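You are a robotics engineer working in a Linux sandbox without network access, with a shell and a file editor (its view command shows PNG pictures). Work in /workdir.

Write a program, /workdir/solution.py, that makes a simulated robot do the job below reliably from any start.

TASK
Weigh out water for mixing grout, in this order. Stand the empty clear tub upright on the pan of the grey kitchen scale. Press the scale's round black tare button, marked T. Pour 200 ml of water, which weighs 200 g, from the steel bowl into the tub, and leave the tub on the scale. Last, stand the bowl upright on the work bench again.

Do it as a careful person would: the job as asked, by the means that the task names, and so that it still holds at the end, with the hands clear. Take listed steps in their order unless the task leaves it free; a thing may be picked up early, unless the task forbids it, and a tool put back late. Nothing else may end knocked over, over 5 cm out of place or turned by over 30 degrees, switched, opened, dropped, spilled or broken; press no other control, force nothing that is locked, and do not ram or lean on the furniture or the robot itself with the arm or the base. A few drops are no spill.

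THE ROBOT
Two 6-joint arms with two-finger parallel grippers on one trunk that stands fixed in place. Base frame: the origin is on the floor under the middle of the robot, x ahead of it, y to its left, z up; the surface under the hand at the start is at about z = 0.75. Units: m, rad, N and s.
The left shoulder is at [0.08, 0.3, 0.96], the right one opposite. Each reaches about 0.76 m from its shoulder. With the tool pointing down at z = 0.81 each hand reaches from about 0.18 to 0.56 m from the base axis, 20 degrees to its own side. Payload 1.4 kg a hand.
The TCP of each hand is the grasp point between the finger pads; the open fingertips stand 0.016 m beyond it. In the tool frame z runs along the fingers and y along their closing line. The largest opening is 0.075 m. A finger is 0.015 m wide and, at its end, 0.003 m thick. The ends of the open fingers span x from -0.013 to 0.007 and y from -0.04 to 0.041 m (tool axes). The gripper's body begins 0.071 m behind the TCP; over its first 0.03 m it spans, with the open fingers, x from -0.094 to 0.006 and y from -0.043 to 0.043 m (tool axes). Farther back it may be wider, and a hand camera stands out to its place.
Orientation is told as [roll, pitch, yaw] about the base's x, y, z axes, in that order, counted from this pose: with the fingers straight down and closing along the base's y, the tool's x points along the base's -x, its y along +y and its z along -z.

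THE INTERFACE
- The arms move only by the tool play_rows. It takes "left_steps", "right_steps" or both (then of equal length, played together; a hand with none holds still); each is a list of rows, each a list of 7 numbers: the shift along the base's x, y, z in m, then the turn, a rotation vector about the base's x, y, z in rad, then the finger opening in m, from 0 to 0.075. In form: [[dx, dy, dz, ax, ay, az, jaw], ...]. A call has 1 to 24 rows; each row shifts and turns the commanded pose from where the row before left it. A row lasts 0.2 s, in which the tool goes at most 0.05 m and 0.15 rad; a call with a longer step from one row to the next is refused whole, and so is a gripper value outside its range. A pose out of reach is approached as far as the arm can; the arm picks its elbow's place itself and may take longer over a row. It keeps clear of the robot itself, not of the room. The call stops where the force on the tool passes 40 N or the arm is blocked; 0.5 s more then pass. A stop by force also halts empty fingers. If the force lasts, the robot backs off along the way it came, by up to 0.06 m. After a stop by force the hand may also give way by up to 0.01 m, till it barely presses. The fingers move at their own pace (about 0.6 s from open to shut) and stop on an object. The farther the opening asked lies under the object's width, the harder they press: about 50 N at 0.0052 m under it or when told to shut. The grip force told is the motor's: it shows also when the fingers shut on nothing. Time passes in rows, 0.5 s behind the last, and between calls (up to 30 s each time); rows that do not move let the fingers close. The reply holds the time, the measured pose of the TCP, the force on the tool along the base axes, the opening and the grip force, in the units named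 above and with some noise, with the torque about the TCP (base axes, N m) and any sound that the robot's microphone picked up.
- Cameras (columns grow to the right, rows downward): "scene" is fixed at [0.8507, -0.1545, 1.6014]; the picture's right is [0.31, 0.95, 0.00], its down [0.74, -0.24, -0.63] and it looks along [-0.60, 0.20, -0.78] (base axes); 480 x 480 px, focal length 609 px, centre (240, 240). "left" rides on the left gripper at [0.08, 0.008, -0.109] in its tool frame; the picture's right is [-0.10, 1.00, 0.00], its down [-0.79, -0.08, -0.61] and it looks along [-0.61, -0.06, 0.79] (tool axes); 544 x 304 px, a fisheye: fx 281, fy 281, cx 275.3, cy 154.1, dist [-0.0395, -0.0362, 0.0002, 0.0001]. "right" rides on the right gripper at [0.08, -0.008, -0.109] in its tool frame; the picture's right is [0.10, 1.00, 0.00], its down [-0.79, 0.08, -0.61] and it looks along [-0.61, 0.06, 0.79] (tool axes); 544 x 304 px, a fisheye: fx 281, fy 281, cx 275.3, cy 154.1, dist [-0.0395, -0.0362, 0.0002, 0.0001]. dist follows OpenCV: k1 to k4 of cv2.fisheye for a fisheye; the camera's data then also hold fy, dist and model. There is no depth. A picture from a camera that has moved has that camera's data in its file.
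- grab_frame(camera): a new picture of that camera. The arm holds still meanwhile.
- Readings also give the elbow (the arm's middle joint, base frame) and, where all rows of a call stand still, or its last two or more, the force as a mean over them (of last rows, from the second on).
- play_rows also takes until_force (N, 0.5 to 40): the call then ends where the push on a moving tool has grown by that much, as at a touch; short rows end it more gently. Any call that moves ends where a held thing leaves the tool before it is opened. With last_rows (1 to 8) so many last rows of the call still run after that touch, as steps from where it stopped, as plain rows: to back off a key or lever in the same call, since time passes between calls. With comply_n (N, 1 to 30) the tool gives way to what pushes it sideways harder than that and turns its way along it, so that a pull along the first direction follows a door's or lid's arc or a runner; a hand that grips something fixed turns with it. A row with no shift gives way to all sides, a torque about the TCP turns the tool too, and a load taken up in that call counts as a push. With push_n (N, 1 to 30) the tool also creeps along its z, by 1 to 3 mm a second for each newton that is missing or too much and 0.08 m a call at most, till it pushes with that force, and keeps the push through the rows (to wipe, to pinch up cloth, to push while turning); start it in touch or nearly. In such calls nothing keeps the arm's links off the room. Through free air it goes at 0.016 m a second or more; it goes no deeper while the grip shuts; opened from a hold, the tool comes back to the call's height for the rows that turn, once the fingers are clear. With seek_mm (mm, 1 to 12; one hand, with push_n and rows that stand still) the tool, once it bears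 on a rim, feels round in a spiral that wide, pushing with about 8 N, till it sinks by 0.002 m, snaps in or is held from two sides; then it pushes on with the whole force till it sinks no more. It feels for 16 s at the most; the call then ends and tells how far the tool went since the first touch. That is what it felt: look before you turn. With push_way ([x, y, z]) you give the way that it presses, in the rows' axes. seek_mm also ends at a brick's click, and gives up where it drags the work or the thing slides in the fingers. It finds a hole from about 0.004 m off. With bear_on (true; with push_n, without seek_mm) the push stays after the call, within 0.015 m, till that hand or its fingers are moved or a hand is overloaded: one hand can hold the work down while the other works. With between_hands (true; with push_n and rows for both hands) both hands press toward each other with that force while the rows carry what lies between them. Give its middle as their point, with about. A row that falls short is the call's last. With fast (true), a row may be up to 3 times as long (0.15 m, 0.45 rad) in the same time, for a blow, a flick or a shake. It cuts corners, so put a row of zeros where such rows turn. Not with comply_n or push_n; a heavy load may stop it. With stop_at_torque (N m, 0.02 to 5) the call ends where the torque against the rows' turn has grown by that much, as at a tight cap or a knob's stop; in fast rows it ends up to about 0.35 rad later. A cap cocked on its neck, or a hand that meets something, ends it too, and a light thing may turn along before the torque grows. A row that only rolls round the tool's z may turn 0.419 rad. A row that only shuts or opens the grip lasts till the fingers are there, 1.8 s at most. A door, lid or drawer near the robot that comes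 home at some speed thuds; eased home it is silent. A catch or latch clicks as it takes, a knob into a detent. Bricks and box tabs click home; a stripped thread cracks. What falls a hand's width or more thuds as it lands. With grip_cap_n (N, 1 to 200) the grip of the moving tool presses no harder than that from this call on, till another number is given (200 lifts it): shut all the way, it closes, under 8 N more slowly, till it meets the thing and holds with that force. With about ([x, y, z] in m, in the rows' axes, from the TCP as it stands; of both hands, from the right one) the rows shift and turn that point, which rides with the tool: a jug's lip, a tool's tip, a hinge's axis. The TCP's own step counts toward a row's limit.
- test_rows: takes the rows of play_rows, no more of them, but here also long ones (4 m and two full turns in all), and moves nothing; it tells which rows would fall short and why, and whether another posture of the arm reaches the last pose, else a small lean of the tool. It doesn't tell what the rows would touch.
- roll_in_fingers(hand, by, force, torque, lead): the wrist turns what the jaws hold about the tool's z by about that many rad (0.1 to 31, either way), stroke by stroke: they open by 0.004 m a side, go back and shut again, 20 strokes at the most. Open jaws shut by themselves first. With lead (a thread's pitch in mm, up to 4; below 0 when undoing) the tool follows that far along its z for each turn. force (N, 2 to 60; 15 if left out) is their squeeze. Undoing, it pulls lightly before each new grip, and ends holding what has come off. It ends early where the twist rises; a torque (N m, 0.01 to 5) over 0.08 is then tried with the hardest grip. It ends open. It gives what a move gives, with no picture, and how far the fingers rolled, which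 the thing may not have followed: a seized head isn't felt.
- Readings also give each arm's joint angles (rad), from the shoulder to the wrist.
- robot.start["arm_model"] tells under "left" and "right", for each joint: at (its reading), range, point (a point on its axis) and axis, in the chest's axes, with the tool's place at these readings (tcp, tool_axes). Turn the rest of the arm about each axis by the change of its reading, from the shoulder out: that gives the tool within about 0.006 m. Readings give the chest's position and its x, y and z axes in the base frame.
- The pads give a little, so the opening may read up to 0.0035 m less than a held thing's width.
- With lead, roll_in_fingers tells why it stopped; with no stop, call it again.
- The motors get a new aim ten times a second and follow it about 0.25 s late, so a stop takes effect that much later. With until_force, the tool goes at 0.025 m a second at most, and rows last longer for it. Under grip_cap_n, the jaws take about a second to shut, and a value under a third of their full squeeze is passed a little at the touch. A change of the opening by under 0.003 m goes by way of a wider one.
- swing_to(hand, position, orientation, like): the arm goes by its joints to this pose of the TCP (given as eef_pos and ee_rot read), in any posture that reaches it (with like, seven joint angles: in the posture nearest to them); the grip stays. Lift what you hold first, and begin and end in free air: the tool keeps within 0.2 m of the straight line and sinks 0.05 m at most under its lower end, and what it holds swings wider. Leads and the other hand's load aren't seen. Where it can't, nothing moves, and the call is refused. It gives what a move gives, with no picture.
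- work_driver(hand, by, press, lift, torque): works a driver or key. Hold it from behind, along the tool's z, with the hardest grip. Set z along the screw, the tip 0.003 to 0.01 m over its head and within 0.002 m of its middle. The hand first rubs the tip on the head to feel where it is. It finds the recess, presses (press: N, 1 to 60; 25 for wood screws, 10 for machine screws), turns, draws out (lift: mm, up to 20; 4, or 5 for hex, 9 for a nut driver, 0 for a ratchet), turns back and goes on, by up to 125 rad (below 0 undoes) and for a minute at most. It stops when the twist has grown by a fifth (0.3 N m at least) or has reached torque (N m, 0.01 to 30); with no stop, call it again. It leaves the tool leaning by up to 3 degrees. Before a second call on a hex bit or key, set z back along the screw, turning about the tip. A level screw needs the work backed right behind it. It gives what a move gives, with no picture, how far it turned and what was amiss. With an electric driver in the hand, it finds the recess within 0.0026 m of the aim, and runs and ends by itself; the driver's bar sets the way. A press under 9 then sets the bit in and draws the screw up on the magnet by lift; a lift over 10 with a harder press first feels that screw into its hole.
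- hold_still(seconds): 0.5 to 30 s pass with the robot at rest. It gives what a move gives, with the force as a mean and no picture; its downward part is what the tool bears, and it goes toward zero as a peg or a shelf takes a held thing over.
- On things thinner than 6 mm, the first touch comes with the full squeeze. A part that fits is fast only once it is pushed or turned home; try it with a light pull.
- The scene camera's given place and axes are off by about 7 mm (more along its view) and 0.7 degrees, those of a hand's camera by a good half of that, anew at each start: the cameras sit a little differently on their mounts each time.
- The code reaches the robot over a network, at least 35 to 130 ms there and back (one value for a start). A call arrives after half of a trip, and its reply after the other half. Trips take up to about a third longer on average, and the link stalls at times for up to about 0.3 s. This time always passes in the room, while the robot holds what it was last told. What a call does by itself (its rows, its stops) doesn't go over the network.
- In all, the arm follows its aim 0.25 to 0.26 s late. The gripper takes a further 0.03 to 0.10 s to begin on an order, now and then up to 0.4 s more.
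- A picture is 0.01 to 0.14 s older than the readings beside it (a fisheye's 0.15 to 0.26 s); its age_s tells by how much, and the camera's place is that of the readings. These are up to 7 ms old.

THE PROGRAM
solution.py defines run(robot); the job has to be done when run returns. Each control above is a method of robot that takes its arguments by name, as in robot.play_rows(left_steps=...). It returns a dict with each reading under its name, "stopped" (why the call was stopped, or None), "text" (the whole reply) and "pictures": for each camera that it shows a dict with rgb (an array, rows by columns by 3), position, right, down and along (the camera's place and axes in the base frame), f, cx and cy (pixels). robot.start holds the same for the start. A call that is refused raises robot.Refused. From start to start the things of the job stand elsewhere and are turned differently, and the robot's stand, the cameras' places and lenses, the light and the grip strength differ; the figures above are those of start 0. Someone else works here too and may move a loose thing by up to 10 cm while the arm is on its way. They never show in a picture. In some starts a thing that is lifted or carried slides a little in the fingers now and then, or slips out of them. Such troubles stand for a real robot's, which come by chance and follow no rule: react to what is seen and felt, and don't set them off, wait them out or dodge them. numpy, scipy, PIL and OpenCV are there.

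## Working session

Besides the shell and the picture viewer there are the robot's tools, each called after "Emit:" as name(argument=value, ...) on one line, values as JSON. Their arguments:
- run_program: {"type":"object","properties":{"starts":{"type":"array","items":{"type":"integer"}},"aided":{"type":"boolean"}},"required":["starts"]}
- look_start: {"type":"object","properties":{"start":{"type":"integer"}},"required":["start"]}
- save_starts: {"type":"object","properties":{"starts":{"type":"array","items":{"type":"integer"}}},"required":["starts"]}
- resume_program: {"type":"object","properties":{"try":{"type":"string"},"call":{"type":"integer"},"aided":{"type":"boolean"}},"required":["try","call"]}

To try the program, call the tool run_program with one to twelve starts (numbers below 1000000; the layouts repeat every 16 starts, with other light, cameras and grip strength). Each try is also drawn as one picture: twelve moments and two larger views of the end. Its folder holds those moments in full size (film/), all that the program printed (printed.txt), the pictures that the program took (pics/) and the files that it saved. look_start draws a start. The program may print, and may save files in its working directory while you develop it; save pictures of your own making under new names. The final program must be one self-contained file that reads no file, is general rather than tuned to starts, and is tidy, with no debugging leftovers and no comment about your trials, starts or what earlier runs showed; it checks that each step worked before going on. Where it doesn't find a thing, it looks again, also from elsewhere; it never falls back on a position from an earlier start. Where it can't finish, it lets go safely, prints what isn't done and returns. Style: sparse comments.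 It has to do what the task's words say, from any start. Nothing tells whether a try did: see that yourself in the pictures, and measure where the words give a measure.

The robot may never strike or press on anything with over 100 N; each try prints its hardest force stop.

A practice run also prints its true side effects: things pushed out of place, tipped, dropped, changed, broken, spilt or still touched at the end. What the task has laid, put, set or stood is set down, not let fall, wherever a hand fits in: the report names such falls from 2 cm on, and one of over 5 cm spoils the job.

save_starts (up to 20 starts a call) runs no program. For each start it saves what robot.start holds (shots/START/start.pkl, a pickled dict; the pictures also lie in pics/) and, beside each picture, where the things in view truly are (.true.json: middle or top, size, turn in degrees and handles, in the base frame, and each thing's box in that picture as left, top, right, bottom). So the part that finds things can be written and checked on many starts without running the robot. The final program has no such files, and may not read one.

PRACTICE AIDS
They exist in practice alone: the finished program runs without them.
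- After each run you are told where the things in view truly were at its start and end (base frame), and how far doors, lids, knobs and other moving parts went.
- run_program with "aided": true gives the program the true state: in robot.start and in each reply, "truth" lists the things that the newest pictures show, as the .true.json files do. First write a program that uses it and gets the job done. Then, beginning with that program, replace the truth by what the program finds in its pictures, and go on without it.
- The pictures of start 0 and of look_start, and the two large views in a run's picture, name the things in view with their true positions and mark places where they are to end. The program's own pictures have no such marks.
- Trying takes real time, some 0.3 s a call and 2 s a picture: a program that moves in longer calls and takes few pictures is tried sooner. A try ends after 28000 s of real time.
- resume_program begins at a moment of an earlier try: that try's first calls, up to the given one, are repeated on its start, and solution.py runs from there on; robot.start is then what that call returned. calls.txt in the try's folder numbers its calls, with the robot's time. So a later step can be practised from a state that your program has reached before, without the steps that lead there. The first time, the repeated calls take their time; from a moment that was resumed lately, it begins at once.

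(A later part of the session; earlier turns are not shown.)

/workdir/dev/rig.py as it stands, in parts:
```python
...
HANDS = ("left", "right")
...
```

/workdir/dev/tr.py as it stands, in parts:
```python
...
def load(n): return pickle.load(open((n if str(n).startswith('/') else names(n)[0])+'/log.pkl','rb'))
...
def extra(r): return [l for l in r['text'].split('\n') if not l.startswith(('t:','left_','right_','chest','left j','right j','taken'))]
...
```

```bash
cd /workdir/dev; python - <<'E'
from data import *
for n,ii in(('24.38',(66,352,355,382,385,388,400,409,412,421,422,423,424)),):
    L=tr.load(n)
    for i in ii:
        x=L[i]; p=max(k for k in range(i) if L[k]['call']=='play_rows'); a=L[p]['r']; b=x['r']
        print(i,len(x['kw']['left_steps']),'dt %.1f'%(b['t']-a['t']),b['stopped'],[l[:420] for l in tr.extra(b)])
        for h in HANDS:
            rows=np.array(x['kw'][h+'_steps'])[:,:3]; d=np.array(b[h+'_eef_pos'])-a[h+'_eef_pos']; cs=np.cumsum(rows,0); k=np.linalg.norm(cs-d,axis=1).argmin()
            print('    ',h,'moved',np.round(d*1000),'all rows',np.round(cs[-1]*1000),'nearest row',k+1)
E
grep -l "out of reach" /workdir/runs/*/calls.txt /workdir/runs/*/printed.txt | head
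```

```text
66 22 dt 7.4 None ["left hand out of reach, approached as far as the arm can: row 19 (row 19: the arm can't take that pose from this posture; short by 0.007 m and 0.017 rad)"]
     left moved [ -79. -387.  -22.] all rows [ -81. -403.  -70.] nearest row 18
     right moved [   3. -131. -133.] all rows [   4. -129. -140.] nearest row 8
352 1 dt 0.9 None ['left hand out of reach, approached as far as the arm can: row 1 (row 1: joint 4 at its end (1 is at the shoulder); short by 0.006 m and 0.035 rad)']
     left moved [ 2. -0.  0.] all rows [ 3. -1.  4.] nearest row 1
     right moved [ 2. -0. -1.] all rows [ 1. -0.  2.] nearest row 1
355 1 dt 0.9 None ['left hand out of reach, approached as far as the arm can: row 1 (row 1: joint 4 at its end (1 is at the shoulder); short by 0.021 m and 0.07 rad)']
     left moved [-1. -1.  1.] all rows [ -9. -11.  24.] nearest row 1
     right moved [-1. -1.  1.] all rows [ 0. -0.  0.] nearest row 1
382 2 dt 0.9 None ['left hand out of reach, approached as far as the arm can: row 1 (row 1: joint 4 at its end (1 is at the shoulder); short by 0.013 m and 0.052 rad)']
     left moved [-0. -0.  0.] all rows [ 2. -9. 26.] nearest row 1
     right moved [0. 0. 0.] all rows [ 0. -0.  1.] nearest row 1
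385 2 dt 1.0 None ['left hand out of reach, approached as far as the arm can: row 1 (row 1: joint 4 at its end (1 is at the shoulder); short by 0.028 m and 0.07 rad)', 'right hand out of reach, approached as far as the arm can: row 1 (row 1: joint 4 at its end (1 is at the shoulder); short by 0.008 m and 0.035 rad)']
     left moved [ 0. -0.  1.] all rows [ 3. -9. 27.] nearest row 2
     right moved [-0.  0.  0.] all rows [ 0. -0.  1.] nearest row 2
388 3 dt 1.1 None ['left hand out of reach, approached as far as the arm can: row 1 (row 1: joint 4 at its end (1 is at the shoulder); short by 0.027 m and 0.07 rad)']
     left moved [ 2. -0.  3.] all rows [ 4. -9. 27.] nearest row 2
     right moved [4. 2. 4.] all rows [12. 16. 14.] nearest row 1
400 4 dt 0.9 None ['left hand out of reach, approached as far as the arm can: row 1 (row 1: joint 4 at its end (1 is at the shoulder); short by 0.027 m and 0.07 rad)']
     left moved [-1. -2.  6.] all rows [ 2. -6. 26.] nearest row 3
     right moved [ 4. -5.  9.] all rows [ 0. -0.  1.] nearest row 3
409 8 dt 1.1 None ['left hand out of reach, approached as far as the arm can: row 1 (row 1: joint 4 at its end (1 is at the shoulder); short by 0.013 m and 0.035 rad)']
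     left moved [-2. -5. 10.] all rows [ 5. -1. 19.] nearest row 4
     right moved [-1. -6. 14.] all rows [ 0. -0.  1.] nearest row 1
412 8 dt 1.1 None ['left hand out of reach, approached as far as the arm can: row 2 (row 2: joint 4 at its end (1 is at the shoulder); short by 0.005 m and 0.087 rad)']
     left moved [-4. -8. 16.] all rows [ 9.  4. 11.] nearest row 1
     right moved [ -2. -11.  20.] all rows [ 0. -0.  1.] nearest row 2
421 21 dt 2.6 None ['left hand out of reach, approached as far as the arm can: row 4 (row 4: joint 4 at its end (1 is at the shoulder); short by 0.004 m and 0.07 rad)']
     left moved [ -3. -12.  13.] all rows [-41.  29. -65.] nearest row 2
     right moved [  5. -20.  36.] all rows [-12.   4.  -2.] nearest row 3
422 16 dt 0.9 None ['right hand out of reach, approached as far as the arm can: row 2 (row 2: joint 4 at its end (1 is at the shoulder); short by 0.01 m and 0.017 rad)']
     left moved [ 11. -10.  24.] all rows [ -36.   40. -101.] nearest row 1
     right moved [20. -2. 42.] all rows [ 7. -2. 19.] nearest row 7
423 18 dt 0.9 None ['right hand out of reach, approached as far as the arm can: row 1 (row 1: joint 4 at its end (1 is at the shoulder); short by 0.005 m and 0.07 rad)']
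     left moved [ -5.  -2. -10.] all rows [ 22. -79.   9.] nearest row 1
     right moved [ 3. -9.  1.] all rows [ -15.   -6. -105.] nearest row 1
424 18 dt 0.7 None ['right hand out of reach, approached as far as the arm can: row 1 (row 1: joint 4 at its end (1 is at the shoulder); short by 0.004 m and 0.07 rad)']
     left moved [-2.  3.  1.] all rows [0. 0. 0.] nearest row 17
     right moved [1. 1. 5.] all rows [ -18.    3. -105.] nearest row 1
/workdir/runs/005_start3/printed.txt
/workdir/runs/006_start3/printed.txt
```

```bash
cd /workdir; ls dev; wc -l dev/rig.py dev/see.py dev/digits.py dev/job.py; cat dev/rig.py
```

```text
__pycache__
aided.py
arm.py
build.py
crops10.pkl
data.py
digits.py
exp.py
exp3.py
job.py
job_onehand.py
kin.py
lib.py
main.py
proxy.py
pv.py
rep.py
rig.py
rig_onehand.py
s1.py
s2.py
s3.py
see.py
slip.py
slip2.py
st1.py
stub.py
t1.py
t10.py
t11.py
t12.py
t13.py
t2.py
t20.py
t21.py
t22.py
t23.py
t24.py
t25.py
t26.py
t27.py
t28.py
t29.py
t3.py
t30.py
t31.py
t32.py
t33.py
t34.py
t35.py
t36.py
t37.py
t4.py
t40.py
t5.py
t6.py
t7.py
t8.py
t9.py
tr.py
v1.py
v10.py
v2.py
v3.py
v4.py
v5.py
v6.py
v7.py
v8.py
v9.py
  147 dev/rig.py
  257 dev/see.py
   54 dev/digits.py
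  485 dev/job.py
  943 total
import cv2
import numpy as np
from scipy.spatial.transform import Rotation

HANDS = ("left", "right")
DOWN = np.diag([-1.0, 1.0, -1.0, 1.0])


def shift(x=0.0, y=0.0, z=0.0):
    pose = np.eye(4)
    pose[:3, 3] = x, y, z
    return pose


def spin(x=0.0, y=0.0, z=0.0):
    pose = np.eye(4)
    pose[:3, :3] = Rotation.from_rotvec([x, y, z]).as_matrix()
    return pose


def place(pose, points):
    return np.asarray(points, float) @ pose[:3, :3].T + pose[:3, 3]


def step(a, b):
    """Shift and rotation vector, in base axes, that lead from pose a to pose b."""
    turn = Rotation.from_matrix(b[:3, :3] @ a[:3, :3].T).as_rotvec()
    return np.r_[b[:3, 3] - a[:3, 3], turn]


def stepped(pose, by):
    moved = spin(*by[3:]) @ pose
    moved[:3, 3] = pose[:3, 3] + by[:3]
    return moved


def divide(here, poses, speed, rate):
    """The way through the poses in even steps, none longer than speed or turning more than rate."""
    way = []
    for pose in poses:
        by = step(here, pose)
        count = max(1, int(np.ceil(max(np.linalg.norm(by[:3]) / speed, np.linalg.norm(by[3:]) / rate))))
        way += [stepped(here, by * (k + 1) / count) for k in range(count)]
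        here = pose
    return way


class Rig:
    """Moves the arms to absolute poses and keeps track of what they were told."""

    def __init__(self, robot):
        self.robot = robot
        self.state = robot.start
        self.aim = {hand: self.pose(hand) for hand in HANDS}
        self.jaw = {hand: 0.075 for hand in HANDS}
        self.sag = {hand: np.zeros(6) for hand in HANDS}

    def pose(self, hand):
        pose = shift(*self.state[hand + "_eef_pos"])
        pose[:3, :3] = Rotation.from_euler("xyz", self.state[hand + "_ee_rot"]).as_matrix()
        return pose @ DOWN

    def gap(self, hand):
        return self.state[hand + "_finger_gap"]

    def picture(self, camera):
        return self.robot.grab_frame(camera=camera)["pictures"][camera]

    def wait(self, seconds):
        self.state = self.robot.hold_still(seconds=seconds)

    def grip(self, opening, *hands):
        self.jaw.update(dict.fromkeys(hands, opening))
        self.state = self.robot.play_rows(**{hand + "_steps": [[0.0] * 6 + [opening]] for hand in hands})

    def rows(self, hand, poses, speed, rate):
        way = [self.aim[hand], *divide(self.aim[hand], [stepped(pose, self.sag[hand]) for pose in poses], speed, rate)]
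        return [[*map(float, step(a, b)), self.jaw[hand]] for a, b in zip(way, way[1:])], way[-1]

    def reaches(self, **ways):
        steps = {hand + "_steps": self.rows(hand, poses, 9.0, 9.0)[0] for hand, poses in ways.items()}
        return "would fall short" not in self.robot.test_rows(**steps)["text"]

    def move(self, left=(), right=(), speed=0.03, rate=0.1, rest=0, **options):
        """Goes through the poses; False if a touch or the arm's reach cut it short."""
        plan = {}
        for hand, poses in zip(HANDS, (left, right)):
            if len(poses):
                plan[hand], self.aim[hand] = self.rows(hand, poses, speed, rate)
        count = max(map(len, plan.values())) + rest
        for hand, rows in plan.items():
            rows += [[0.0] * 6 + [self.jaw[hand]]] * (count - len(rows))
        for first in range(0, count, 24):
            steps = {hand + "_steps": rows[first:first + 24] for hand, rows in plan.items()}
            self.state = self.robot.play_rows(**steps, **options)
            short = [hand for hand in plan if self.state["stopped"] or hand + " hand out of reach" in self.state["text"]]
            if short:
                for hand, rows in plan.items():
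                    for row in rows[:first + 23:-1]:
                        self.aim[hand] = stepped(self.aim[hand], -np.array(row[:6]))
                self.aim.update({hand: self.pose(hand) for hand in short})
                return False
        return True

    def trim(self, hand, pose, **pace):
        """Makes up for how far the soft joints leave the tool from the pose."""
        self.sag[hand] = self.sag[hand] + step(self.pose(hand), pose)
        return self.move(**{hand: [pose]}, **pace)


class Load:
    """A thing held in one hand or both, which move as one with it."""

    def __init__(self, rig, pose, hands):
        self.rig, self.aim, self.sag = rig, pose, np.zeros(6)
        self.told = {hand: np.linalg.inv(pose) @ rig.aim[hand] for hand in hands}
        self.felt = {hand: np.linalg.inv(rig.pose(hand)) @ pose for hand in hands}

    def firm(self):
        """Fingers that have only the very lip shut further than those on the wall."""
        return len(self.felt) == len(self.told) and min(map(self.rig.gap, self.told)) > 0.0095

    def pose(self):
        steps = [step(self.aim, self.rig.pose(hand) @ felt) for hand, felt in self.felt.items()]
        return stepped(self.aim, np.mean(steps or [np.zeros(6)], axis=0))

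    def move(self, *poses, speed=0.012, rate=0.03, rest=0):
        """False if it was cut short. A hand that has lost the thing goes along above it from then on."""
        if not self.felt:
            return False
        way = divide(self.aim, [stepped(pose, self.sag) for pose in poses], speed, rate)
        arrived = self.rig.move(**{hand: [pose @ told for pose in way] for hand, told in self.told.items()}, rest=rest)
        lost = [hand for hand in self.felt if self.rig.gap(hand) < 0.004]
        for hand in lost:
            del self.felt[hand]
            self.rig.jaw[hand] = 0.03
            self.told[hand] = shift(z=0.04) @ self.told[hand]
            self.sag[2] += 0.03
        self.aim = way[-1] if arrived else stepped(self.pose(), self.sag)
        return arrived and not lost

    def bring(self, pose, speed=0.012):
        """Moves the thing there and makes up for how far it is left behind."""
        if not self.move(pose, speed=speed, rest=1):
            return False
        self.sag += step(self.pose(), pose)
        return self.move(pose, speed=0.008, rate=0.02)
```

```bash
cd /workdir; cat dev/job.py
```

```text
import numpy as np
from rig import *
from see import *
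from digits import *

TARGET = 200
SURE_SCALE, SURE_THING, SURE_RIM = 70, 55, 45
ANY_TURN = np.arange(0, np.pi, np.pi / 20)
TUB_SLIP = (0.02, 0.008, 0.012, 0.08, 0.2, 0.07)

# Tool poses, told from the scale or its button.
RIGHT_WATCH = shift(-0.13, -0.21, 0.28) @ spin(z=0.3) @ spin(y=-0.35) @ DOWN
LEFT_WATCH = shift(-0.09, 0.21, 0.22) @ DOWN
READING_POSES = (shift(-0.1, 0.17, 0.13) @ DOWN, shift(-0.09, 0.18, 0.22) @ DOWN,
                 shift(-0.03, 0.22, 0.13) @ DOWN, shift(-0.15, 0.12, 0.17) @ spin(y=-0.2) @ DOWN)
PRESS = spin(y=-0.48) @ spin(z=2.1) @ DOWN @ shift(z=-0.016)


def by_rim(bearing, lean, ahead, above):
    """A tool's pose at the bowl's rim, told from the bowl, whose x points at the lip."""
    rim = spin(z=bearing + np.pi / 2) @ shift(ahead, -0.086, BOWL_HEIGHT + above)
    return rim @ spin(x=0.2) @ spin(y=-lean) @ DOWN


HOLDS = {"left": by_rim(-2.72, 0.92, 0.012, -0.037), "right": by_rim(-1.05, 0.58, 0.0, -0.035)}
LOOKS = {"left": by_rim(-2.72, 0.62, -0.05, 0.06), "right": by_rim(-1.05, 0.25, -0.025, 0.05)}


class Stuck(Exception):
    """The job can't go on."""


class Upset(Exception):
    """Something has moved or slipped; the job can go on after a fresh look."""


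def up(z):
    return shift(z=z)


def standing(pose, z):
    return shift(pose[0, 3], pose[1, 3], z) @ spin(z=heading(pose))


def note(*words):
    pass


class Job:
    def __init__(self, robot):
        self.rig = Rig(robot)
        self.scale = None
        self.scene_error = None
        self.tub = shift(0.4, 0.25, BENCH)
        self.bowl = shift(0.4, -0.3, BENCH)
        self.tared = False
        self.water = 0

    # Looking

    def view(self, camera):
        if camera != "scene":
            return View(self.rig.picture(camera), self.rig.pose(camera))
        view = View(self.rig.picture(camera))
        if self.scene_error is not None:
            view.square(self.scene_error, self.scale)
        return view

    def sight_scale(self, view, sure=SURE_SCALE):
        if self.scale is None:
            guesses = grid((0.48, 0.0), 0.2, 0.25, np.arange(-0.6, 0.61, 0.1))
        else:
            guesses = grid(self.scale[:2, 3], 0.12, 0.12, heading(self.scale) + np.arange(-0.5, 0.51, 0.1))
        score, pose = view.search(SCALE, guesses, on_bench)[0]
        note("scale", view, score, pose)
        return (score, pose) if score > sure else (0.0, None)

    def look(self, *cameras):
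        """New views. The scale is found afresh, and each camera that shows it is squared with its place."""
        views = [self.view(camera) for camera in cameras]
        sights = [(view, *self.sight_scale(view)) for view in views]
        sights = [(view, score - 60, pose) for view, score, pose in sights if pose is not None]
        if sights:
            turn = spin(z=np.average([heading(pose) for _, _, pose in sights],
                                     weights=[trust * (1 if view.on_hand else 20) for view, trust, _ in sights]))
            spot = np.average([view.level_with(pose, turn)[:2, 3] for view, _, pose in sights], axis=0,
                              weights=[trust * (10 if view.squared else 1) for view, trust, _ in sights])
            fresh = shift(*spot, BENCH) @ turn
            slack = 0.008 if any(view.squared for view, _, _ in sights) else 0.025
            if self.scale is None or max(apart(fresh, self.scale), 0.15 * abs(heading(fresh) - heading(self.scale))) > slack:
                self.scale = fresh
        for view, trust, pose in sights:
            if not view.squared:
                error = self.scale @ np.linalg.inv(pose)
                view.square(error, self.scale)
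                if not view.on_hand and trust > 35:
                    self.scene_error = error
        return views

    def floor(self, poses):
        """Height of what things at these poses stand on: the bench or the scale."""
        spots = place(np.linalg.inv(self.scale), poses[..., :3, 3])
        return BENCH + SCALE_TOP * ((np.abs(spots[..., 0]) < 0.11) & (np.abs(spots[..., 1]) < 0.085))

    def find(self, shape, views, around, reach=0.13, sure=SURE_THING):
        """Where the views best agree that the thing stands; None if they are not sure of any place."""
        noise, guesses = 0.6 * sure, grid(around[:2, 3], reach, reach, ANY_TURN if shape is TUB else [0.0])
        fits = [[(max(score - noise, 0), view.level_with(pose, spin(z=heading(pose))), view.squared)
                 for score, pose in view.search(shape, guesses, self.floor, 4)] for view in views]
        groups = [[near[0] for others in fits if (near := [f for f in others if apart(f[1], pose) < 0.03])]
                  for own in fits for _, pose, _ in own]
        group = max(groups, key=lambda group: sum(trust for trust, _, _ in group))
        note("find", views, [[round(f[0] + noise) for f in own] for own in fits], [(g[0] + noise, *g[1:]) for g in group])
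        if noise + sum(trust for trust, _, _ in group) < sure:
            return None
        best = max(group, key=lambda found: found[0])[1].copy()
        best[:2, 3] = np.average([pose[:2, 3] for _, pose, _ in group], axis=0,
                                 weights=[trust ** 2 * (1 if squared else 0.2) for trust, _, squared in group])
        return standing(best, self.floor(best))

    def survey(self, shape, around):
        """Looks for a thing from one place after another."""
        for left, right in (((0.3, 0.43), (0.32, -0.25)), ((0.3, 0.12), (0.27, -0.45)),
                            ((0.4, 0.3), (0.36, -0.1)), ((0.24, 0.33), (0.26, -0.33))):
            self.rise()
            self.rig.move(left=[shift(*left, 0.98) @ DOWN],
                          right=[shift(*right, 1.03) @ spin(z=0.3) @ spin(y=-0.35) @ DOWN], rest=1)
            views = self.look("scene", "left", "right")
            if self.scale is not None and (pose := self.find(shape, views, around, 0.22)) is not None:
                return pose
        raise Stuck("the %s can't be found" % ("scale" if self.scale is None else "tub" if shape is TUB else "bowl"))

    def rise(self):
        """Takes both empty hands straight up, clear of everything; their next move shuts the fingers."""
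        rig = self.rig
        rig.sag = {hand: np.zeros(6) for hand in HANDS}
        low = {hand: [up(0.95 - aim[2, 3]) @ aim] for hand, aim in rig.aim.items() if aim[2, 3] < 0.94}
        if low:
            rig.move(**low, speed=0.02)
        rig.jaw = dict.fromkeys(HANDS, 0.0)
        if rig.aim["left"][1, 3] < -0.12:
            rig.move(left=[shift(0.29, 0.0, 0.98) @ spin(z=-0.9) @ spin(y=-0.4) @ DOWN])

    def watch(self):
        """Both hands stand back, and all three cameras look at the scale."""
        self.rise()
        self.rig.move(left=[self.scale @ LEFT_WATCH], right=[self.scale @ RIGHT_WATCH], rest=1)
        return self.look("scene", "left", "right")

    def grams(self, views):
        readings = [read_display(view, self.scale) for view in views]
        note("grams", views, readings)
        likeness, grams = max(readings)
        return grams if likeness > LEGIBLE else self.face_display()[1]

    def face_display(self):
        """Takes the left camera to where it reads the display well: the scale's pose as seen, and the grams."""
        for legible in (LEGIBLE + 0.05, LEGIBLE):
            for pose in READING_POSES:
                self.rig.move(left=[self.scale @ pose], rest=1)
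                view = self.view("left")
                _, seen = self.sight_scale(view)
                if seen is not None:
                    likeness, grams = read_display(view, seen)
                    note("display", view, likeness, grams)
                    if likeness > legible:
                        return seen, grams
        raise Stuck("the display can't be read")

    # The tub

    def tub_on_pan(self, views):
        tub = self.find(TUB, views, self.tub)
        self.tub = tub if tub is not None else self.survey(TUB, self.tub)
        return apart(self.tub, self.scale @ PAN) < 0.018

    def stand_tub(self):
        if self.scale is None:
            self.tub = self.survey(TUB, self.tub)
        elif self.tub_on_pan(self.watch()):
            return
        self.tared = False
        self.carry_tub()
        views = self.watch()
        if not self.tub_on_pan(views):
            raise Upset("the tub doesn't stand on the pan")

    def tub_grip(self):
        """A hold on the wall that faces left, and the tub's pose on the pan with that wall to the left."""
        astray = np.abs((heading(self.tub) + np.arange(4) * np.pi / 2 - 1.4 + np.pi) % (2 * np.pi) - np.pi)
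        for side in np.argsort(astray)[:2]:
            for pitch in (-0.4, -0.15):
                turn = spin(z=(side - 1) * np.pi / 2)
                wall = turn @ shift(0, TUB_HALF[side % 2] - 0.012, TUB_HEIGHT - 0.035)
                hold = wall @ spin(x=-0.15) @ spin(y=pitch) @ DOWN
                if self.rig.reaches(left=[up(0.11) @ self.tub @ hold, self.tub @ hold]):
                    return hold, PAN @ turn.T
        raise Stuck("the tub is out of reach")

    def reach_tub(self):
        """Puts the open fingers astride a wall, after a last look from just above it."""
        rig = self.rig
        for _ in range(4):
            hold, _ = self.tub_grip()
            rig.jaw["left"] = 0.075
            rig.move(left=[up(0.11) @ self.tub @ hold, up(0.08) @ self.tub @ hold],
                     right=[self.scale @ RIGHT_WATCH], rest=1)
            before, tub = self.tub, self.find(TUB, self.look("scene", "right"), self.tub)
            self.tub = tub if tub is not None else self.survey(TUB, self.tub)
            turned = (heading(self.tub) - heading(before) + np.pi / 4) % (np.pi / 2) - np.pi / 4
            if tub is not None and apart(tub, before) < 0.015 and abs(turned) < 0.15:
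                hold, on_pan = self.tub_grip()
                rig.move(left=[up(0.07) @ self.tub @ hold, self.tub @ hold], speed=0.012, rest=1)
                return hold, on_pan
            rig.move(left=[up(0.02) @ rig.aim["left"]])
        raise Upset("the tub doesn't stay where it was seen")

    def regard(self, hold):
        """The hold on the tub (the tool's pose told from it), measured anew if the cameras can."""
        if self.rig.gap("left") < 0.004:
            raise Upset("the tub slipped out of the fingers")
        views = [view for view in self.look("scene", "right") if view.squared]
        if views:
            tool = self.rig.pose("left")
            score, pose = fit_held(TUB, views, tool @ np.linalg.inv(hold), tool, TUB_SLIP)
            note("held", views, score, pose, tool @ np.linalg.inv(hold))
            if score > SURE_THING:
                return np.linalg.inv(pose) @ tool
        return hold

    def carry_tub(self):
        rig = self.rig
        hold, on_pan = self.reach_tub()
        rig.grip(0.0, "left")
        try:
            lifted = standing(self.tub, BENCH + 0.065)
            rig.move(left=[lifted @ hold], speed=0.012, rest=1)
            rig.trim("left", lifted @ hold, speed=0.012, rest=1)
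            hold = self.regard(hold)
            rig.move(left=[lifted @ hold, up(0.045) @ self.scale @ on_pan @ hold], speed=0.018, rest=1)
            self.tub = self.scale @ on_pan
            hold = self.regard(hold)
            self.tub = self.scale @ on_pan
            rig.move(left=[up(0.035) @ self.tub @ hold], speed=0.012, rest=1)
            rig.trim("left", up(0.035) @ self.tub @ hold, speed=0.012)
            rig.sag["left"][2] = 0.0
            # The arm stretches a little as the pan takes the weight.
            rig.move(left=[shift(-0.01, 0.009, -0.008) @ self.tub @ hold], speed=0.005, rest=1)
        finally:
            rig.grip(0.06, "left")

    # The tare button

    def tare(self):
        rig = self.rig
        button = self.scale @ BUTTON
        way_in = [button @ shift(-0.02, -0.04, 0.19) @ spin(y=-0.3) @ spin(z=1.2) @ DOWN,
                  button @ shift(-0.02, 0.03, 0.13) @ PRESS, button @ shift(-0.01, 0.04, 0.06) @ PRESS]
        rig.move(right=way_in, rest=1)
        for aside in ((-0.002, 0), (-0.007, 0), (-0.002, -0.006), (-0.002, 0.006)):
            view = self.view("right")
            _, seen = self.sight_scale(view, 55)
            if seen is None or apart(seen, self.scale) > 0.04:
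                break
            button[:3, 3] = (view.level_with(seen, self.scale) @ BUTTON)[:3, 3]
            clicked = self.press(button @ shift(*aside))
            rig.move(right=[up(0.02) @ button @ PRESS, way_in[-1]], speed=0.015, rest=1)
            if clicked:
                break
        rig.sag["right"] = np.zeros(6)
        rig.move(right=way_in[1::-1])
        views = self.watch()
        self.tared = abs(self.grams(views)) <= 1
        if not self.tared:
            raise Upset("the scale isn't tared")
        return views

    def press(self, button):
        rig = self.rig
        above = up(0.018) @ button @ PRESS
        rig.move(right=[up(0.012) @ above, above], speed=0.012, rest=1)
        rig.sag["right"][:3] += (above - rig.pose("right"))[:3, 3]
        rig.move(right=[up(-0.006) @ above], speed=0.006)
        for depth in np.arange(-0.003, 0.017, 0.003):
            # Drawn back as it goes down, so that the slanting fingers don't slide onto the pan.
            rig.move(right=[button @ shift(-0.4 * max(depth, 0), 0, -depth) @ PRESS], speed=0.005)
            if "click" in rig.state["text"]:
                return True
        return False

    # The bowl

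    def bowl_turn(self, hands):
        """The bowl's pose, turned so that these hands reach their holds."""
        for turn in (-0.55, -0.75, -0.35, -0.15, 0.1):
            bowl = shift(*self.bowl[:2, 3], BENCH) @ spin(z=turn)
            if self.rig.reaches(**{hand: [up(z) @ bowl @ HOLDS[hand] for z in (0.08, -0.01)] for hand in hands}):
                return bowl
        raise Stuck("the bowl is out of reach")

    def sight_bowl(self, hand):
        """Where that hand has to be told the bowl stands, by its own camera; None if it isn't seen there."""
        view = self.view(hand)
        score, seen = view.search(BOWL, grid(self.bowl[:2, 3], 0.04, 0.04, [0.0]), on_bench)[0]
        spot = view.level_with(seen, spin(z=heading(seen)))
        note("find", [view], [[round(score)]], [(score, spot, False)])
        if score > (SURE_THING if hand == "right" else SURE_RIM) and apart(spot, self.bowl) < 0.028:
            return shift(*spot[:3, 3]) @ spin(z=heading(self.bowl))

    def take_bowl(self, *hands):
        """Grips the rim with these hands, one after the other, after a last look from just above it."""
        rig = self.rig
        self.bowl = self.bowl_turn(hands)
        rig.jaw.update(dict.fromkeys(hands, 0.06))
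        rig.move(**{hand: [up(z) @ self.bowl @ LOOKS[hand] for z in (0.05, 0.0)] for hand in hands}, rest=1)
        spots = {hand: self.sight_bowl(hand) for hand in hands}
        if spots["right"] is None:
            raise Upset("the bowl isn't where it was seen")
        holds = {hand: (self.bowl if spot is None else spot) @ HOLDS[hand] for hand, spot in spots.items()}
        rig.move(**{hand: [up(0.07) @ hold] for hand, hold in holds.items()}, speed=0.02)
        rig.move(**{hand: [hold] for hand, hold in holds.items()}, speed=0.01, rest=1)
        for hand in hands:
            rig.grip(0.0, hand)
        load = Load(rig, self.bowl, hands)
        if not load.firm():
            rig.grip(0.05, *hands)
            raise Upset("the bowl can't be gripped")
        return load

    def carry(self, load, pose, speed):
        if not (load.bring(pose, speed) and load.firm()):
            raise Upset("the bowl has slid in the fingers")

    def set_down(self, load, spot, *way):
        for pose in (*way, up(0.02) @ spot):
            if not load.bring(pose):
                load.bring(pose)
        load.sag = np.zeros(6)
        if not load.move(spot, speed=0.005, rate=0.02, rest=1):
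            load.sag = np.zeros(6)
            load.move(spot, speed=0.005, rate=0.02, rest=1)
        self.rig.grip(0.05, *load.told)
        self.bowl = spot

    def locate_bowl(self, views):
        bowl = self.find(BOWL, views, self.bowl, 0.22)
        self.bowl = bowl if bowl is not None else self.survey(BOWL, self.bowl)

    def draw_bowl_near(self, views):
        """Moves the bowl, just over the bench, to where both hands reach it."""
        spot = shift(max(0.378, self.scale[0, 3] - 0.105), self.scale[1, 3] - 0.235, BENCH)
        self.locate_bowl(views)
        for _ in range(3):
            if apart(self.bowl, spot) < 0.025:
                return
            load = self.take_bowl("right")
            end = self.bowl
            try:
                self.carry(load, up(0.02) @ end, 0.006)
                end = spot @ spin(z=heading(end))
            finally:
                self.set_down(load, end)
            self.locate_bowl(self.watch())
        raise Upset("the bowl can't be drawn near")

    def pouring(self, tilt):
        """The bowl's pose with its lip over the tub; the lip comes down as the bowl tilts."""
        turn = np.interp(self.tub[0, 3], (0.44, 0.54), (-0.38, -0.22))
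        height = TUB_HEIGHT + max(0.043, 0.122 - 0.115 * tilt)
        lip = shift(*self.tub[:3, 3]) @ spin(z=turn) @ shift(-0.025, 0.004, height)
        return lip @ spin(y=tilt) @ shift(-BOWL_RADIUS, 0, -BOWL_HEIGHT)

    def add_water(self, views):
        """Two hands carry the full bowl, so that one still has it if the other's grip gives."""
        self.draw_bowl_near(views)
        load, home = self.take_bowl("right", "left"), self.bowl
        high = shift(-0.04, 0.02, 0.175) @ home
        try:
            self.carry(load, up(0.04) @ home, 0.006)
            self.carry(load, high, 0.012)
            tub = self.find(TUB, [self.view("scene")], self.tub, 0.11, sure=75)
            if tub is not None and apart(tub, self.tub) > 0.035:
                raise Upset("the tub has been moved")
            self.carry(load, up(0.01) @ self.pouring(0.0), 0.014)
            self.pour(load)
        finally:
            here = load.pose()
            way = [standing(here, high[2, 3]), high] if here[1, 3] > high[1, 3] + 0.03 else []
            self.set_down(load, home, *way)

    def pour(self, load):
        """Tilts the bowl by the display. The last grams follow a pause, as only a reading at rest is true."""
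        rig = self.rig
        tilt, seen = 0.0, None

        def tip(to, pace=0.035):
            nonlocal tilt
            way = np.linspace(tilt, to, max(int(np.ceil(abs(to - tilt) / pace)), 1) + 1)[1:]
            load.move(*map(self.pouring, way), speed=0.02, rate=0.1)
            tilt = to

        def read():
            nonlocal seen
            if not load.firm():
                raise Upset("the bowl has slid in the fingers")
            view = self.view("right")
            if seen is None:
                score, seen = view.search(SCALE, grid(self.scale[:2, 3], 0.04, 0.04, [heading(self.scale)]), on_bench, 2)[0]
            else:
                score, seen = view.follow(SCALE, seen)
            likeness, grams = read_display(view, seen)
            note("weigh", view, likeness, grams, tilt, score, seen)
            if likeness > LEGIBLE:
                return grams
            seen = None

        def weigh(nudge=0.0):
            for _ in range(4):
                if (grams := read()) is not None:
                    return grams
                if nudge:
                    tip(tilt + nudge)
            raise Upset("the display can't be read")

        def trickle(goal, first_step, slowest, fastest):
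            past = [(rig.state["t"] - 1.0, self.water)] * 2
            while tilt < 1.2:
                grams, now = weigh(), rig.state["t"]
                flow = max(grams - past[-2][1], 0) / (now - past[-2][0])
                past.append((now, grams))
                if grams + 0.9 * flow >= goal:
                    return
                wanted = np.clip((goal - grams) / 3, slowest, fastest)
                more = np.clip(0.0008 * wanted + 0.001 * (wanted - flow), -0.03, 0.018)
                tip(tilt + (first_step if grams < self.water + 2 else more))
            raise Stuck("the bowl holds too little water")

        try:
            tip(0.54)
            self.carry(load, self.pouring(tilt), 0.008)
            # The display comes into the camera's view as the bowl tilts.
            if weigh(nudge=0.025) < self.water - 3:
                raise Upset("the scale's reading has fallen")
            for _ in range(6):
                if self.water < TARGET - 40:
                    trickle(TARGET - 4, 0.03, 7.0, 16.0)
                else:
                    trickle(TARGET - 1, 0.008, 2.5, 6.0)
                last = tilt
                tip(last - 0.12, 0.06)
                rig.wait(2.0)
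                self.water = weigh(nudge=0.015)
                if self.water >= TARGET - 2:
                    break
                tip(last - 0.015)
        finally:
            load.sag[2] += 0.01
            tip(0.4, 0.06)
            tip(0.0, 0.05)

    def work(self):
        self.stand_tub()
        views = self.watch() if self.tared else self.tare()
        self.water = self.grams(views)
        if self.water < TARGET - 4:
            self.add_water(views)
            views = self.watch()
        print("The scale shows %d g." % self.grams(views))

    def finish(self):
        for _ in range(8):
            try:
                return self.work()
            except Upset as why:
                trouble = why
                note("upset", str(why))
            except Stuck as why:
                trouble = why
                break
        self.rise()
        print("Not done:", trouble)


def run(robot):
    Job(robot).finish()
```

```bash
cd /workdir; cat dev/see.py
```

```text
import cv2
import numpy as np
from scipy import ndimage
from scipy.spatial.transform import Rotation
from rig import *

BENCH = 0.75
SCALE_TOP = 0.018
DISPLAY = shift(-0.086, 0.0, SCALE_TOP)
BUTTON = shift(-0.086, -0.055, SCALE_TOP + 0.003)
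PAN = shift(0.018, 0.0, SCALE_TOP)
TUB_HALF = (0.088, 0.081)
TUB_HEIGHT = 0.116
BOWL_RADIUS = 0.094
BOWL_HEIGHT = 0.09


def corners(half_x, half_y, radius, z, count):
    """Points round the corners of a level rectangle, anticlockwise."""
    angles = (np.arange(count) + 0.5) * 2 * np.pi / count
    out = np.column_stack([np.cos(angles), np.sin(angles)])
    return np.column_stack([np.sign(out) * (half_x - radius, half_y - radius) + radius * out, np.full(count, z)])


def ring(half_x, half_y, radius, z, spacing):
    """Short strokes, evenly spaced along such a rectangle."""
    path = corners(half_x, half_y, radius, z, 128)
    path = np.vstack([path, path[:1]])
    run = np.r_[0, np.cumsum(np.linalg.norm(np.diff(path, axis=0), axis=1))]
    at = np.linspace(0, run[-1], round(run[-1] / spacing), endpoint=False)[:, None] + (0, 0.001)
    return np.dstack([np.interp(at, run, axis) for axis in path.T])


class Shape:
    """Strokes along a thing's edges. Each weighs three signs: lighter inside, redder inside, any edge."""

    def __init__(self, *parts):
        self.strokes = np.concatenate([strokes for strokes, _ in parts]).astype(np.float32)
        self.weights = np.concatenate([np.tile(w, (len(strokes), 1)) for strokes, w in parts]).astype(np.float32)

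    def seen_from(self, eyes):
        return self.strokes, self.weights


class Tub(Shape):
    """A clear tub shows other edges on the side that faces the camera, and its walls' outline."""

    def __init__(self, *parts, foot, top, wall):
        super().__init__(*[(strokes, near) for strokes, near, _ in parts])
        self.behind = Shape(*[(strokes, far) for strokes, _, far in parts]).weights
        self.foot, self.top, self.wall = foot.astype(np.float32), top.astype(np.float32), np.float32(wall)

    def seen_from(self, eyes):
        along = self.strokes[:, 1] - self.strokes[:, 0]
        outward = np.cross(along, np.float32([0, 0, 1])) * 1000 + np.float32([0, 0, -0.1])
        facing = eyes @ outward.T > (outward * self.strokes[:, 0]).sum(1)
        weights = np.where(facing[..., None], self.weights, self.behind)
        outward = np.cross(np.roll(self.foot, -1, 0) - self.foot, self.top - self.foot)
        facing = (eyes @ outward.T > (outward * self.foot).sum(1)).astype(int)
        change = facing - np.roll(facing, 1, 1)
        at = np.float32(np.linspace(0.05, 0.9, 11)[:, None] + (0, 0.01))[..., None]
        sides = [self.foot[i, None, None] + (self.top - self.foot)[i, None, None] * way
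                 for i, way in ((change.argmin(1), at), (change.argmax(1), at[:, ::-1]))]
        walls = np.broadcast_to(facing.any(1)[:, None, None] * self.wall, (len(eyes), 2 * len(at), 3))
        strokes = np.broadcast_to(self.strokes, (len(eyes), *self.strokes.shape))
        return np.concatenate([strokes, *sides], 1), np.concatenate([weights, walls], 1)


SCALE = Shape((ring(0.109, 0.0845, 0.018, SCALE_TOP, 0.01), (0.0, -0.6, 0.5)),
              (place(DISPLAY, ring(0.0115, 0.03, 0.001, 0.0, 0.005)), (0.5, -0.5, 0.0)),
              (place(BUTTON, ring(0.009, 0.009, 0.009, 0.0, 0.003)), (-1.0, 0.0, 0.0)))
BOWL = Shape((ring(*[BOWL_RADIUS] * 3, 0.089, 0.007), (0.15, -0.3, 0.8)),
             (ring(*[0.087] * 3, 0.088, 0.01), (-0.7, 0.0, 0.2)),
             (ring(*[0.04] * 3, 0.016, 0.01), (0.4, 0.0, 0.0)))
TUB = Tub((ring(*TUB_HALF, 0.03, 0.114, 0.012), (0.5, -0.4, 0.2), (0.2, -0.4, 0.3)),
          (ring(0.072, 0.065, 0.017, 0.114, 0.012), (-0.3, 0.3, 0.1), (-0.6, 0.3, 0.1)),
          (ring(0.065, 0.057, 0.014, 0.003, 0.01), (-1.0, -0.2, 0.2), (0.0, 0.0, 0.0)),
          (ring(0.055, 0.048, 0.008, 0.003, 0.012), (0.3, 0.0, 0.0), (0.2, 0.0, 0.1)),
          foot=corners(0.065, 0.057, 0.014, 0.005, 24), top=corners(0.074, 0.067, 0.018, 0.105, 24),
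          wall=(-0.9, -0.2, 0.2))


class View:
    """A picture, with its edges kept as fields that outlines can be laid over."""

    def __init__(self, picture, tool=None):
        self.lens = picture
        self.rgb = picture["rgb"].astype(np.float32)
        self.pose = np.eye(4)
        self.pose[:3] = np.column_stack([picture[k] for k in ("right", "down", "along", "position")])
        self.on_hand = tool is not None
        self.pivot = (tool if self.on_hand else self.pose)[:3, 3]
        self.lean = 0.05 if self.on_hand else 0.008
        self.squared = False
        self.fields = {}

    def project(self, points):
        """Pixels of points given in the camera's axes."""
        lens = self.lens
        x, y, z = points[..., 0], points[..., 1], points[..., 2]
        if "dist" in lens:
            radius = np.sqrt(x * x + y * y) + 1e-9
            angle = np.minimum(np.arctan2(radius, z), 1.25)
            a2 = angle * angle
            k1, k2, k3, k4 = map(float, lens["dist"])
            gain = angle * (1 + a2 * (k1 + a2 * (k2 + a2 * (k3 + a2 * k4)))) / radius
        else:
            gain = 1 / np.maximum(z, 1e-3)
        return (float(lens["cx"]) + float(lens["f"]) * x * gain,
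                float(lens["cy"]) + float(lens.get("fy", lens["f"])) * y * gain)

    def sample(self, image, pose, points):
        u, v = self.project(place(np.linalg.inv(self.pose) @ pose, points).astype(np.float32))
        return cv2.remap(image, u, v, cv2.INTER_CUBIC)

    def clear(self):
        """Where the picture shows the room, not the lens's border or the hand's own fingers."""
        if not self.on_hand:
            return np.ones(self.rgb.shape[:2], bool)
        grey = cv2.GaussianBlur(self.rgb.mean(2), (0, 0), 1.0)
        dark = grey < 1.45 * np.median(grey[-25:, 200:350])
        dark[:100] = False
        blobs, _ = ndimage.label(ndimage.binary_opening(dark))
        fingers = np.isin(blobs, blobs[-25:, 200:350]) & dark
        return ~ndimage.binary_dilation(fingers | (grey < 6), iterations=3)

    def field(self, blur):
        blur = 0.0 if blur < 0.6 else 1.5 ** round(np.log(blur) / np.log(1.5))
        if not self.fields:
            level, clear = np.log(self.rgb + 12), self.clear()
            slopes = []
            for channel, width in ((level.mean(2), 0.7), (level[..., 0] - level[..., 1], 1.3)):
                dy, dx = np.gradient(cv2.GaussianBlur(channel, (0, 0), width))
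                power = dx * dx + dy * dy
                usual = 0.5 * (power + cv2.GaussianBlur(power, (0, 0), 2.0)) + 2 * np.median(power[clear]) + 1e-7
                slopes.append((dx + 1j * dy) * clear / np.sqrt(usual))
            slopes.append(slopes[0] ** 2)
            self.fields[0.0] = np.array([np.dstack([s.real, s.imag]) for s in slopes], np.float32)
        if blur not in self.fields:
            self.fields[blur] = [cv2.GaussianBlur(f, (0, 0), blur) * np.float32(np.hypot(1, 0.5 * blur))
                                 for f in self.fields[0.0]]
        return self.fields[blur]

    def signs(self, strokes, local, blur):
        ends = strokes.reshape(*strokes.shape[:-3], -1, 3) @ local[:, :3, :3].transpose(0, 2, 1) + local[:, None, :3, 3]
        u, v = self.project(ends)
        inward = (v[:, 1::2] - v[:, ::2]) - 1j * (u[:, 1::2] - u[:, ::2])
        inward /= np.abs(inward) + 1e-9
        u, v = np.ascontiguousarray(u[:, ::2]), np.ascontiguousarray(v[:, ::2])
        pixels = blur * self.lens["f"] / np.linalg.norm(local[:, :3, 3].mean(0))
        found = [cv2.remap(f, u, v, cv2.INTER_LINEAR) for f in self.field(pixels)]
        return np.stack([f[..., 0] * way.real + f[..., 1] * way.imag
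                         for f, way in zip(found, (inward, inward, inward * inward))], -1)

    def match(self, shape, poses, blur):
        """How well the shape's edges lie on the picture's, for each of the poses."""
        values = []
        for first in range(0, len(poses), 1000):
            local = (np.linalg.inv(self.pose) @ poses[first:first + 1000]).astype(np.float32)
            strokes, weights = shape.seen_from(-np.einsum("nij,ni->nj", local[:, :3, :3], local[:, :3, 3]))
            values.append((self.signs(strokes, local, blur) * weights).sum((1, 2)))
        return np.concatenate(values)

    def level_with(self, pose, rotation):
        """Where a thing seen at that pose is, given its true rotation: the rest is the camera's error."""
        error = np.eye(4)
        error[:3, :3] = rotation[:3, :3] @ pose[:3, :3].T
        return shift(*self.pivot) @ error @ shift(*-self.pivot) @ pose

    def square(self, error, landmark):
        """Takes out the camera's error as it showed at the landmark."""
        self.pose, self.pivot = error @ self.pose, landmark[:3, 3]
        self.lean, self.squared = 0.015, True

    def follow(self, shape, pose):
        """Fits a thing anew near the pose at which the last picture showed it: (score, pose as seen)."""
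        give = (0.004, 0.004, 0.003, 0.01, 0.01, 0.015)

        def oddness(poses):
            moves = np.linalg.inv(pose) @ poses
            return ((np.c_[moves[:, :3, 3], Rotation.from_matrix(moves[:, :3, :3]).as_rotvec()] / give) ** 2).sum(1)

        return fit(shape, [self], pose, pose, np.multiply(give, 0.7), oddness, 100)

    def search(self, shape, guesses, floor, count=3):
        """Fits of a standing thing, best first, from the best guesses on a grid: (score, pose as seen)."""

        def oddness(poses):
            up, offset = poses[:, :3, 2], poses[:, :3, 3] - self.pivot
            height = self.pivot[2] + (up * offset).sum(1) - floor(poses)
            return (up[:, :2] ** 2).sum(1) / self.lean ** 2 + (height / (0.01 if self.on_hand and not self.squared else 0.006)) ** 2

        poses = guesses.reshape(-1, 4, 4).copy()
        poses[:, 2, 3] = floor(poses)
        value = self.match(shape, poses, 0.003).reshape(guesses.shape[:3])
        peaks = np.flatnonzero(value == ndimage.maximum_filter(value, 5))
        lean = min(self.lean, 0.035)
        fits = [fit(shape, [self], guess, guess, (0.007, 0.007, 0.005, lean, lean, 0.07), oddness)
                for guess in poses[peaks[np.argsort(-value.ravel()[peaks])[:count]]]]
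        return sorted(fits, key=lambda found: -found[0])


def offsets(steps):
    poses = np.tile(np.eye(4), (len(steps), 1, 1))
    poses[:, :3, :3] = Rotation.from_rotvec(steps[:, 3:]).as_matrix()
    poses[:, :3, 3] = steps[:, :3]
    return poses


def grid(centre, reach_x, reach_y, turns):
    xs, ys = (centre[k] + np.arange(-reach, reach + 0.004, 0.007) for k, reach in enumerate((reach_x, reach_y)))
    steps = np.stack(np.meshgrid(xs, ys, 0, 0, 0, turns, indexing="ij"), -1)
    return offsets(steps.reshape(-1, 6)).reshape(len(xs), len(ys), -1, 4, 4)


def fit(shape, views, guess, frame, spread, oddness, count=200):
    """Shifts and turns the guess in that frame till the shape lies best on the pictures: (score, pose)."""
    random = np.random.default_rng(0)
    inside = np.linalg.inv(frame) @ guess

    def worth(steps, blur):
        poses = frame @ offsets(steps) @ inside
        return sum(view.match(shape, poses, blur) for view in views) - 20 * np.log1p(oddness(poses) / 20), poses

    mean, scatter = np.zeros(6), np.diag(np.square(spread))
    for blur in np.geomspace(min(0.6 * spread[0], 0.006), 0.0005, 18):
        tries = random.multivariate_normal(mean, scatter, count)
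        best = tries[np.argsort(-worth(tries, blur)[0])[:20]]
        scatter = 0.4 * scatter + 0.6 * (best - mean).T @ (best - mean) / len(best)
        mean = best.mean(0)
    scores, poses = worth(mean[None], 0.0)
    return float(scores[0]), poses[0]


def fit_held(shape, views, expected, tool, give):
    """Like fit, for a thing that may have slid or turned in the fingers by about give (tool axes)."""
    back = np.linalg.inv(expected) @ tool

    def oddness(poses):
        slips = np.linalg.inv(tool) @ poses @ back
        return ((np.c_[slips[:, :3, 3], Rotation.from_matrix(slips[:, :3, :3]).as_rotvec()] / give) ** 2).sum(1)

    guesses = [tool @ spin(y=turn) @ np.linalg.inv(back) for turn in (0.0, -0.25, 0.25)]
    return max((fit(shape, views, guess, tool, np.multiply(give, 0.7), oddness, 400) for guess in guesses),
               key=lambda found: found[0])


def heading(pose):
    return np.arctan2(pose[1, 0], pose[0, 0])


def apart(a, b):
    return np.linalg.norm((a - b)[:2, 3])


def on_bench(poses):
    return np.full(len(poses), BENCH)
```

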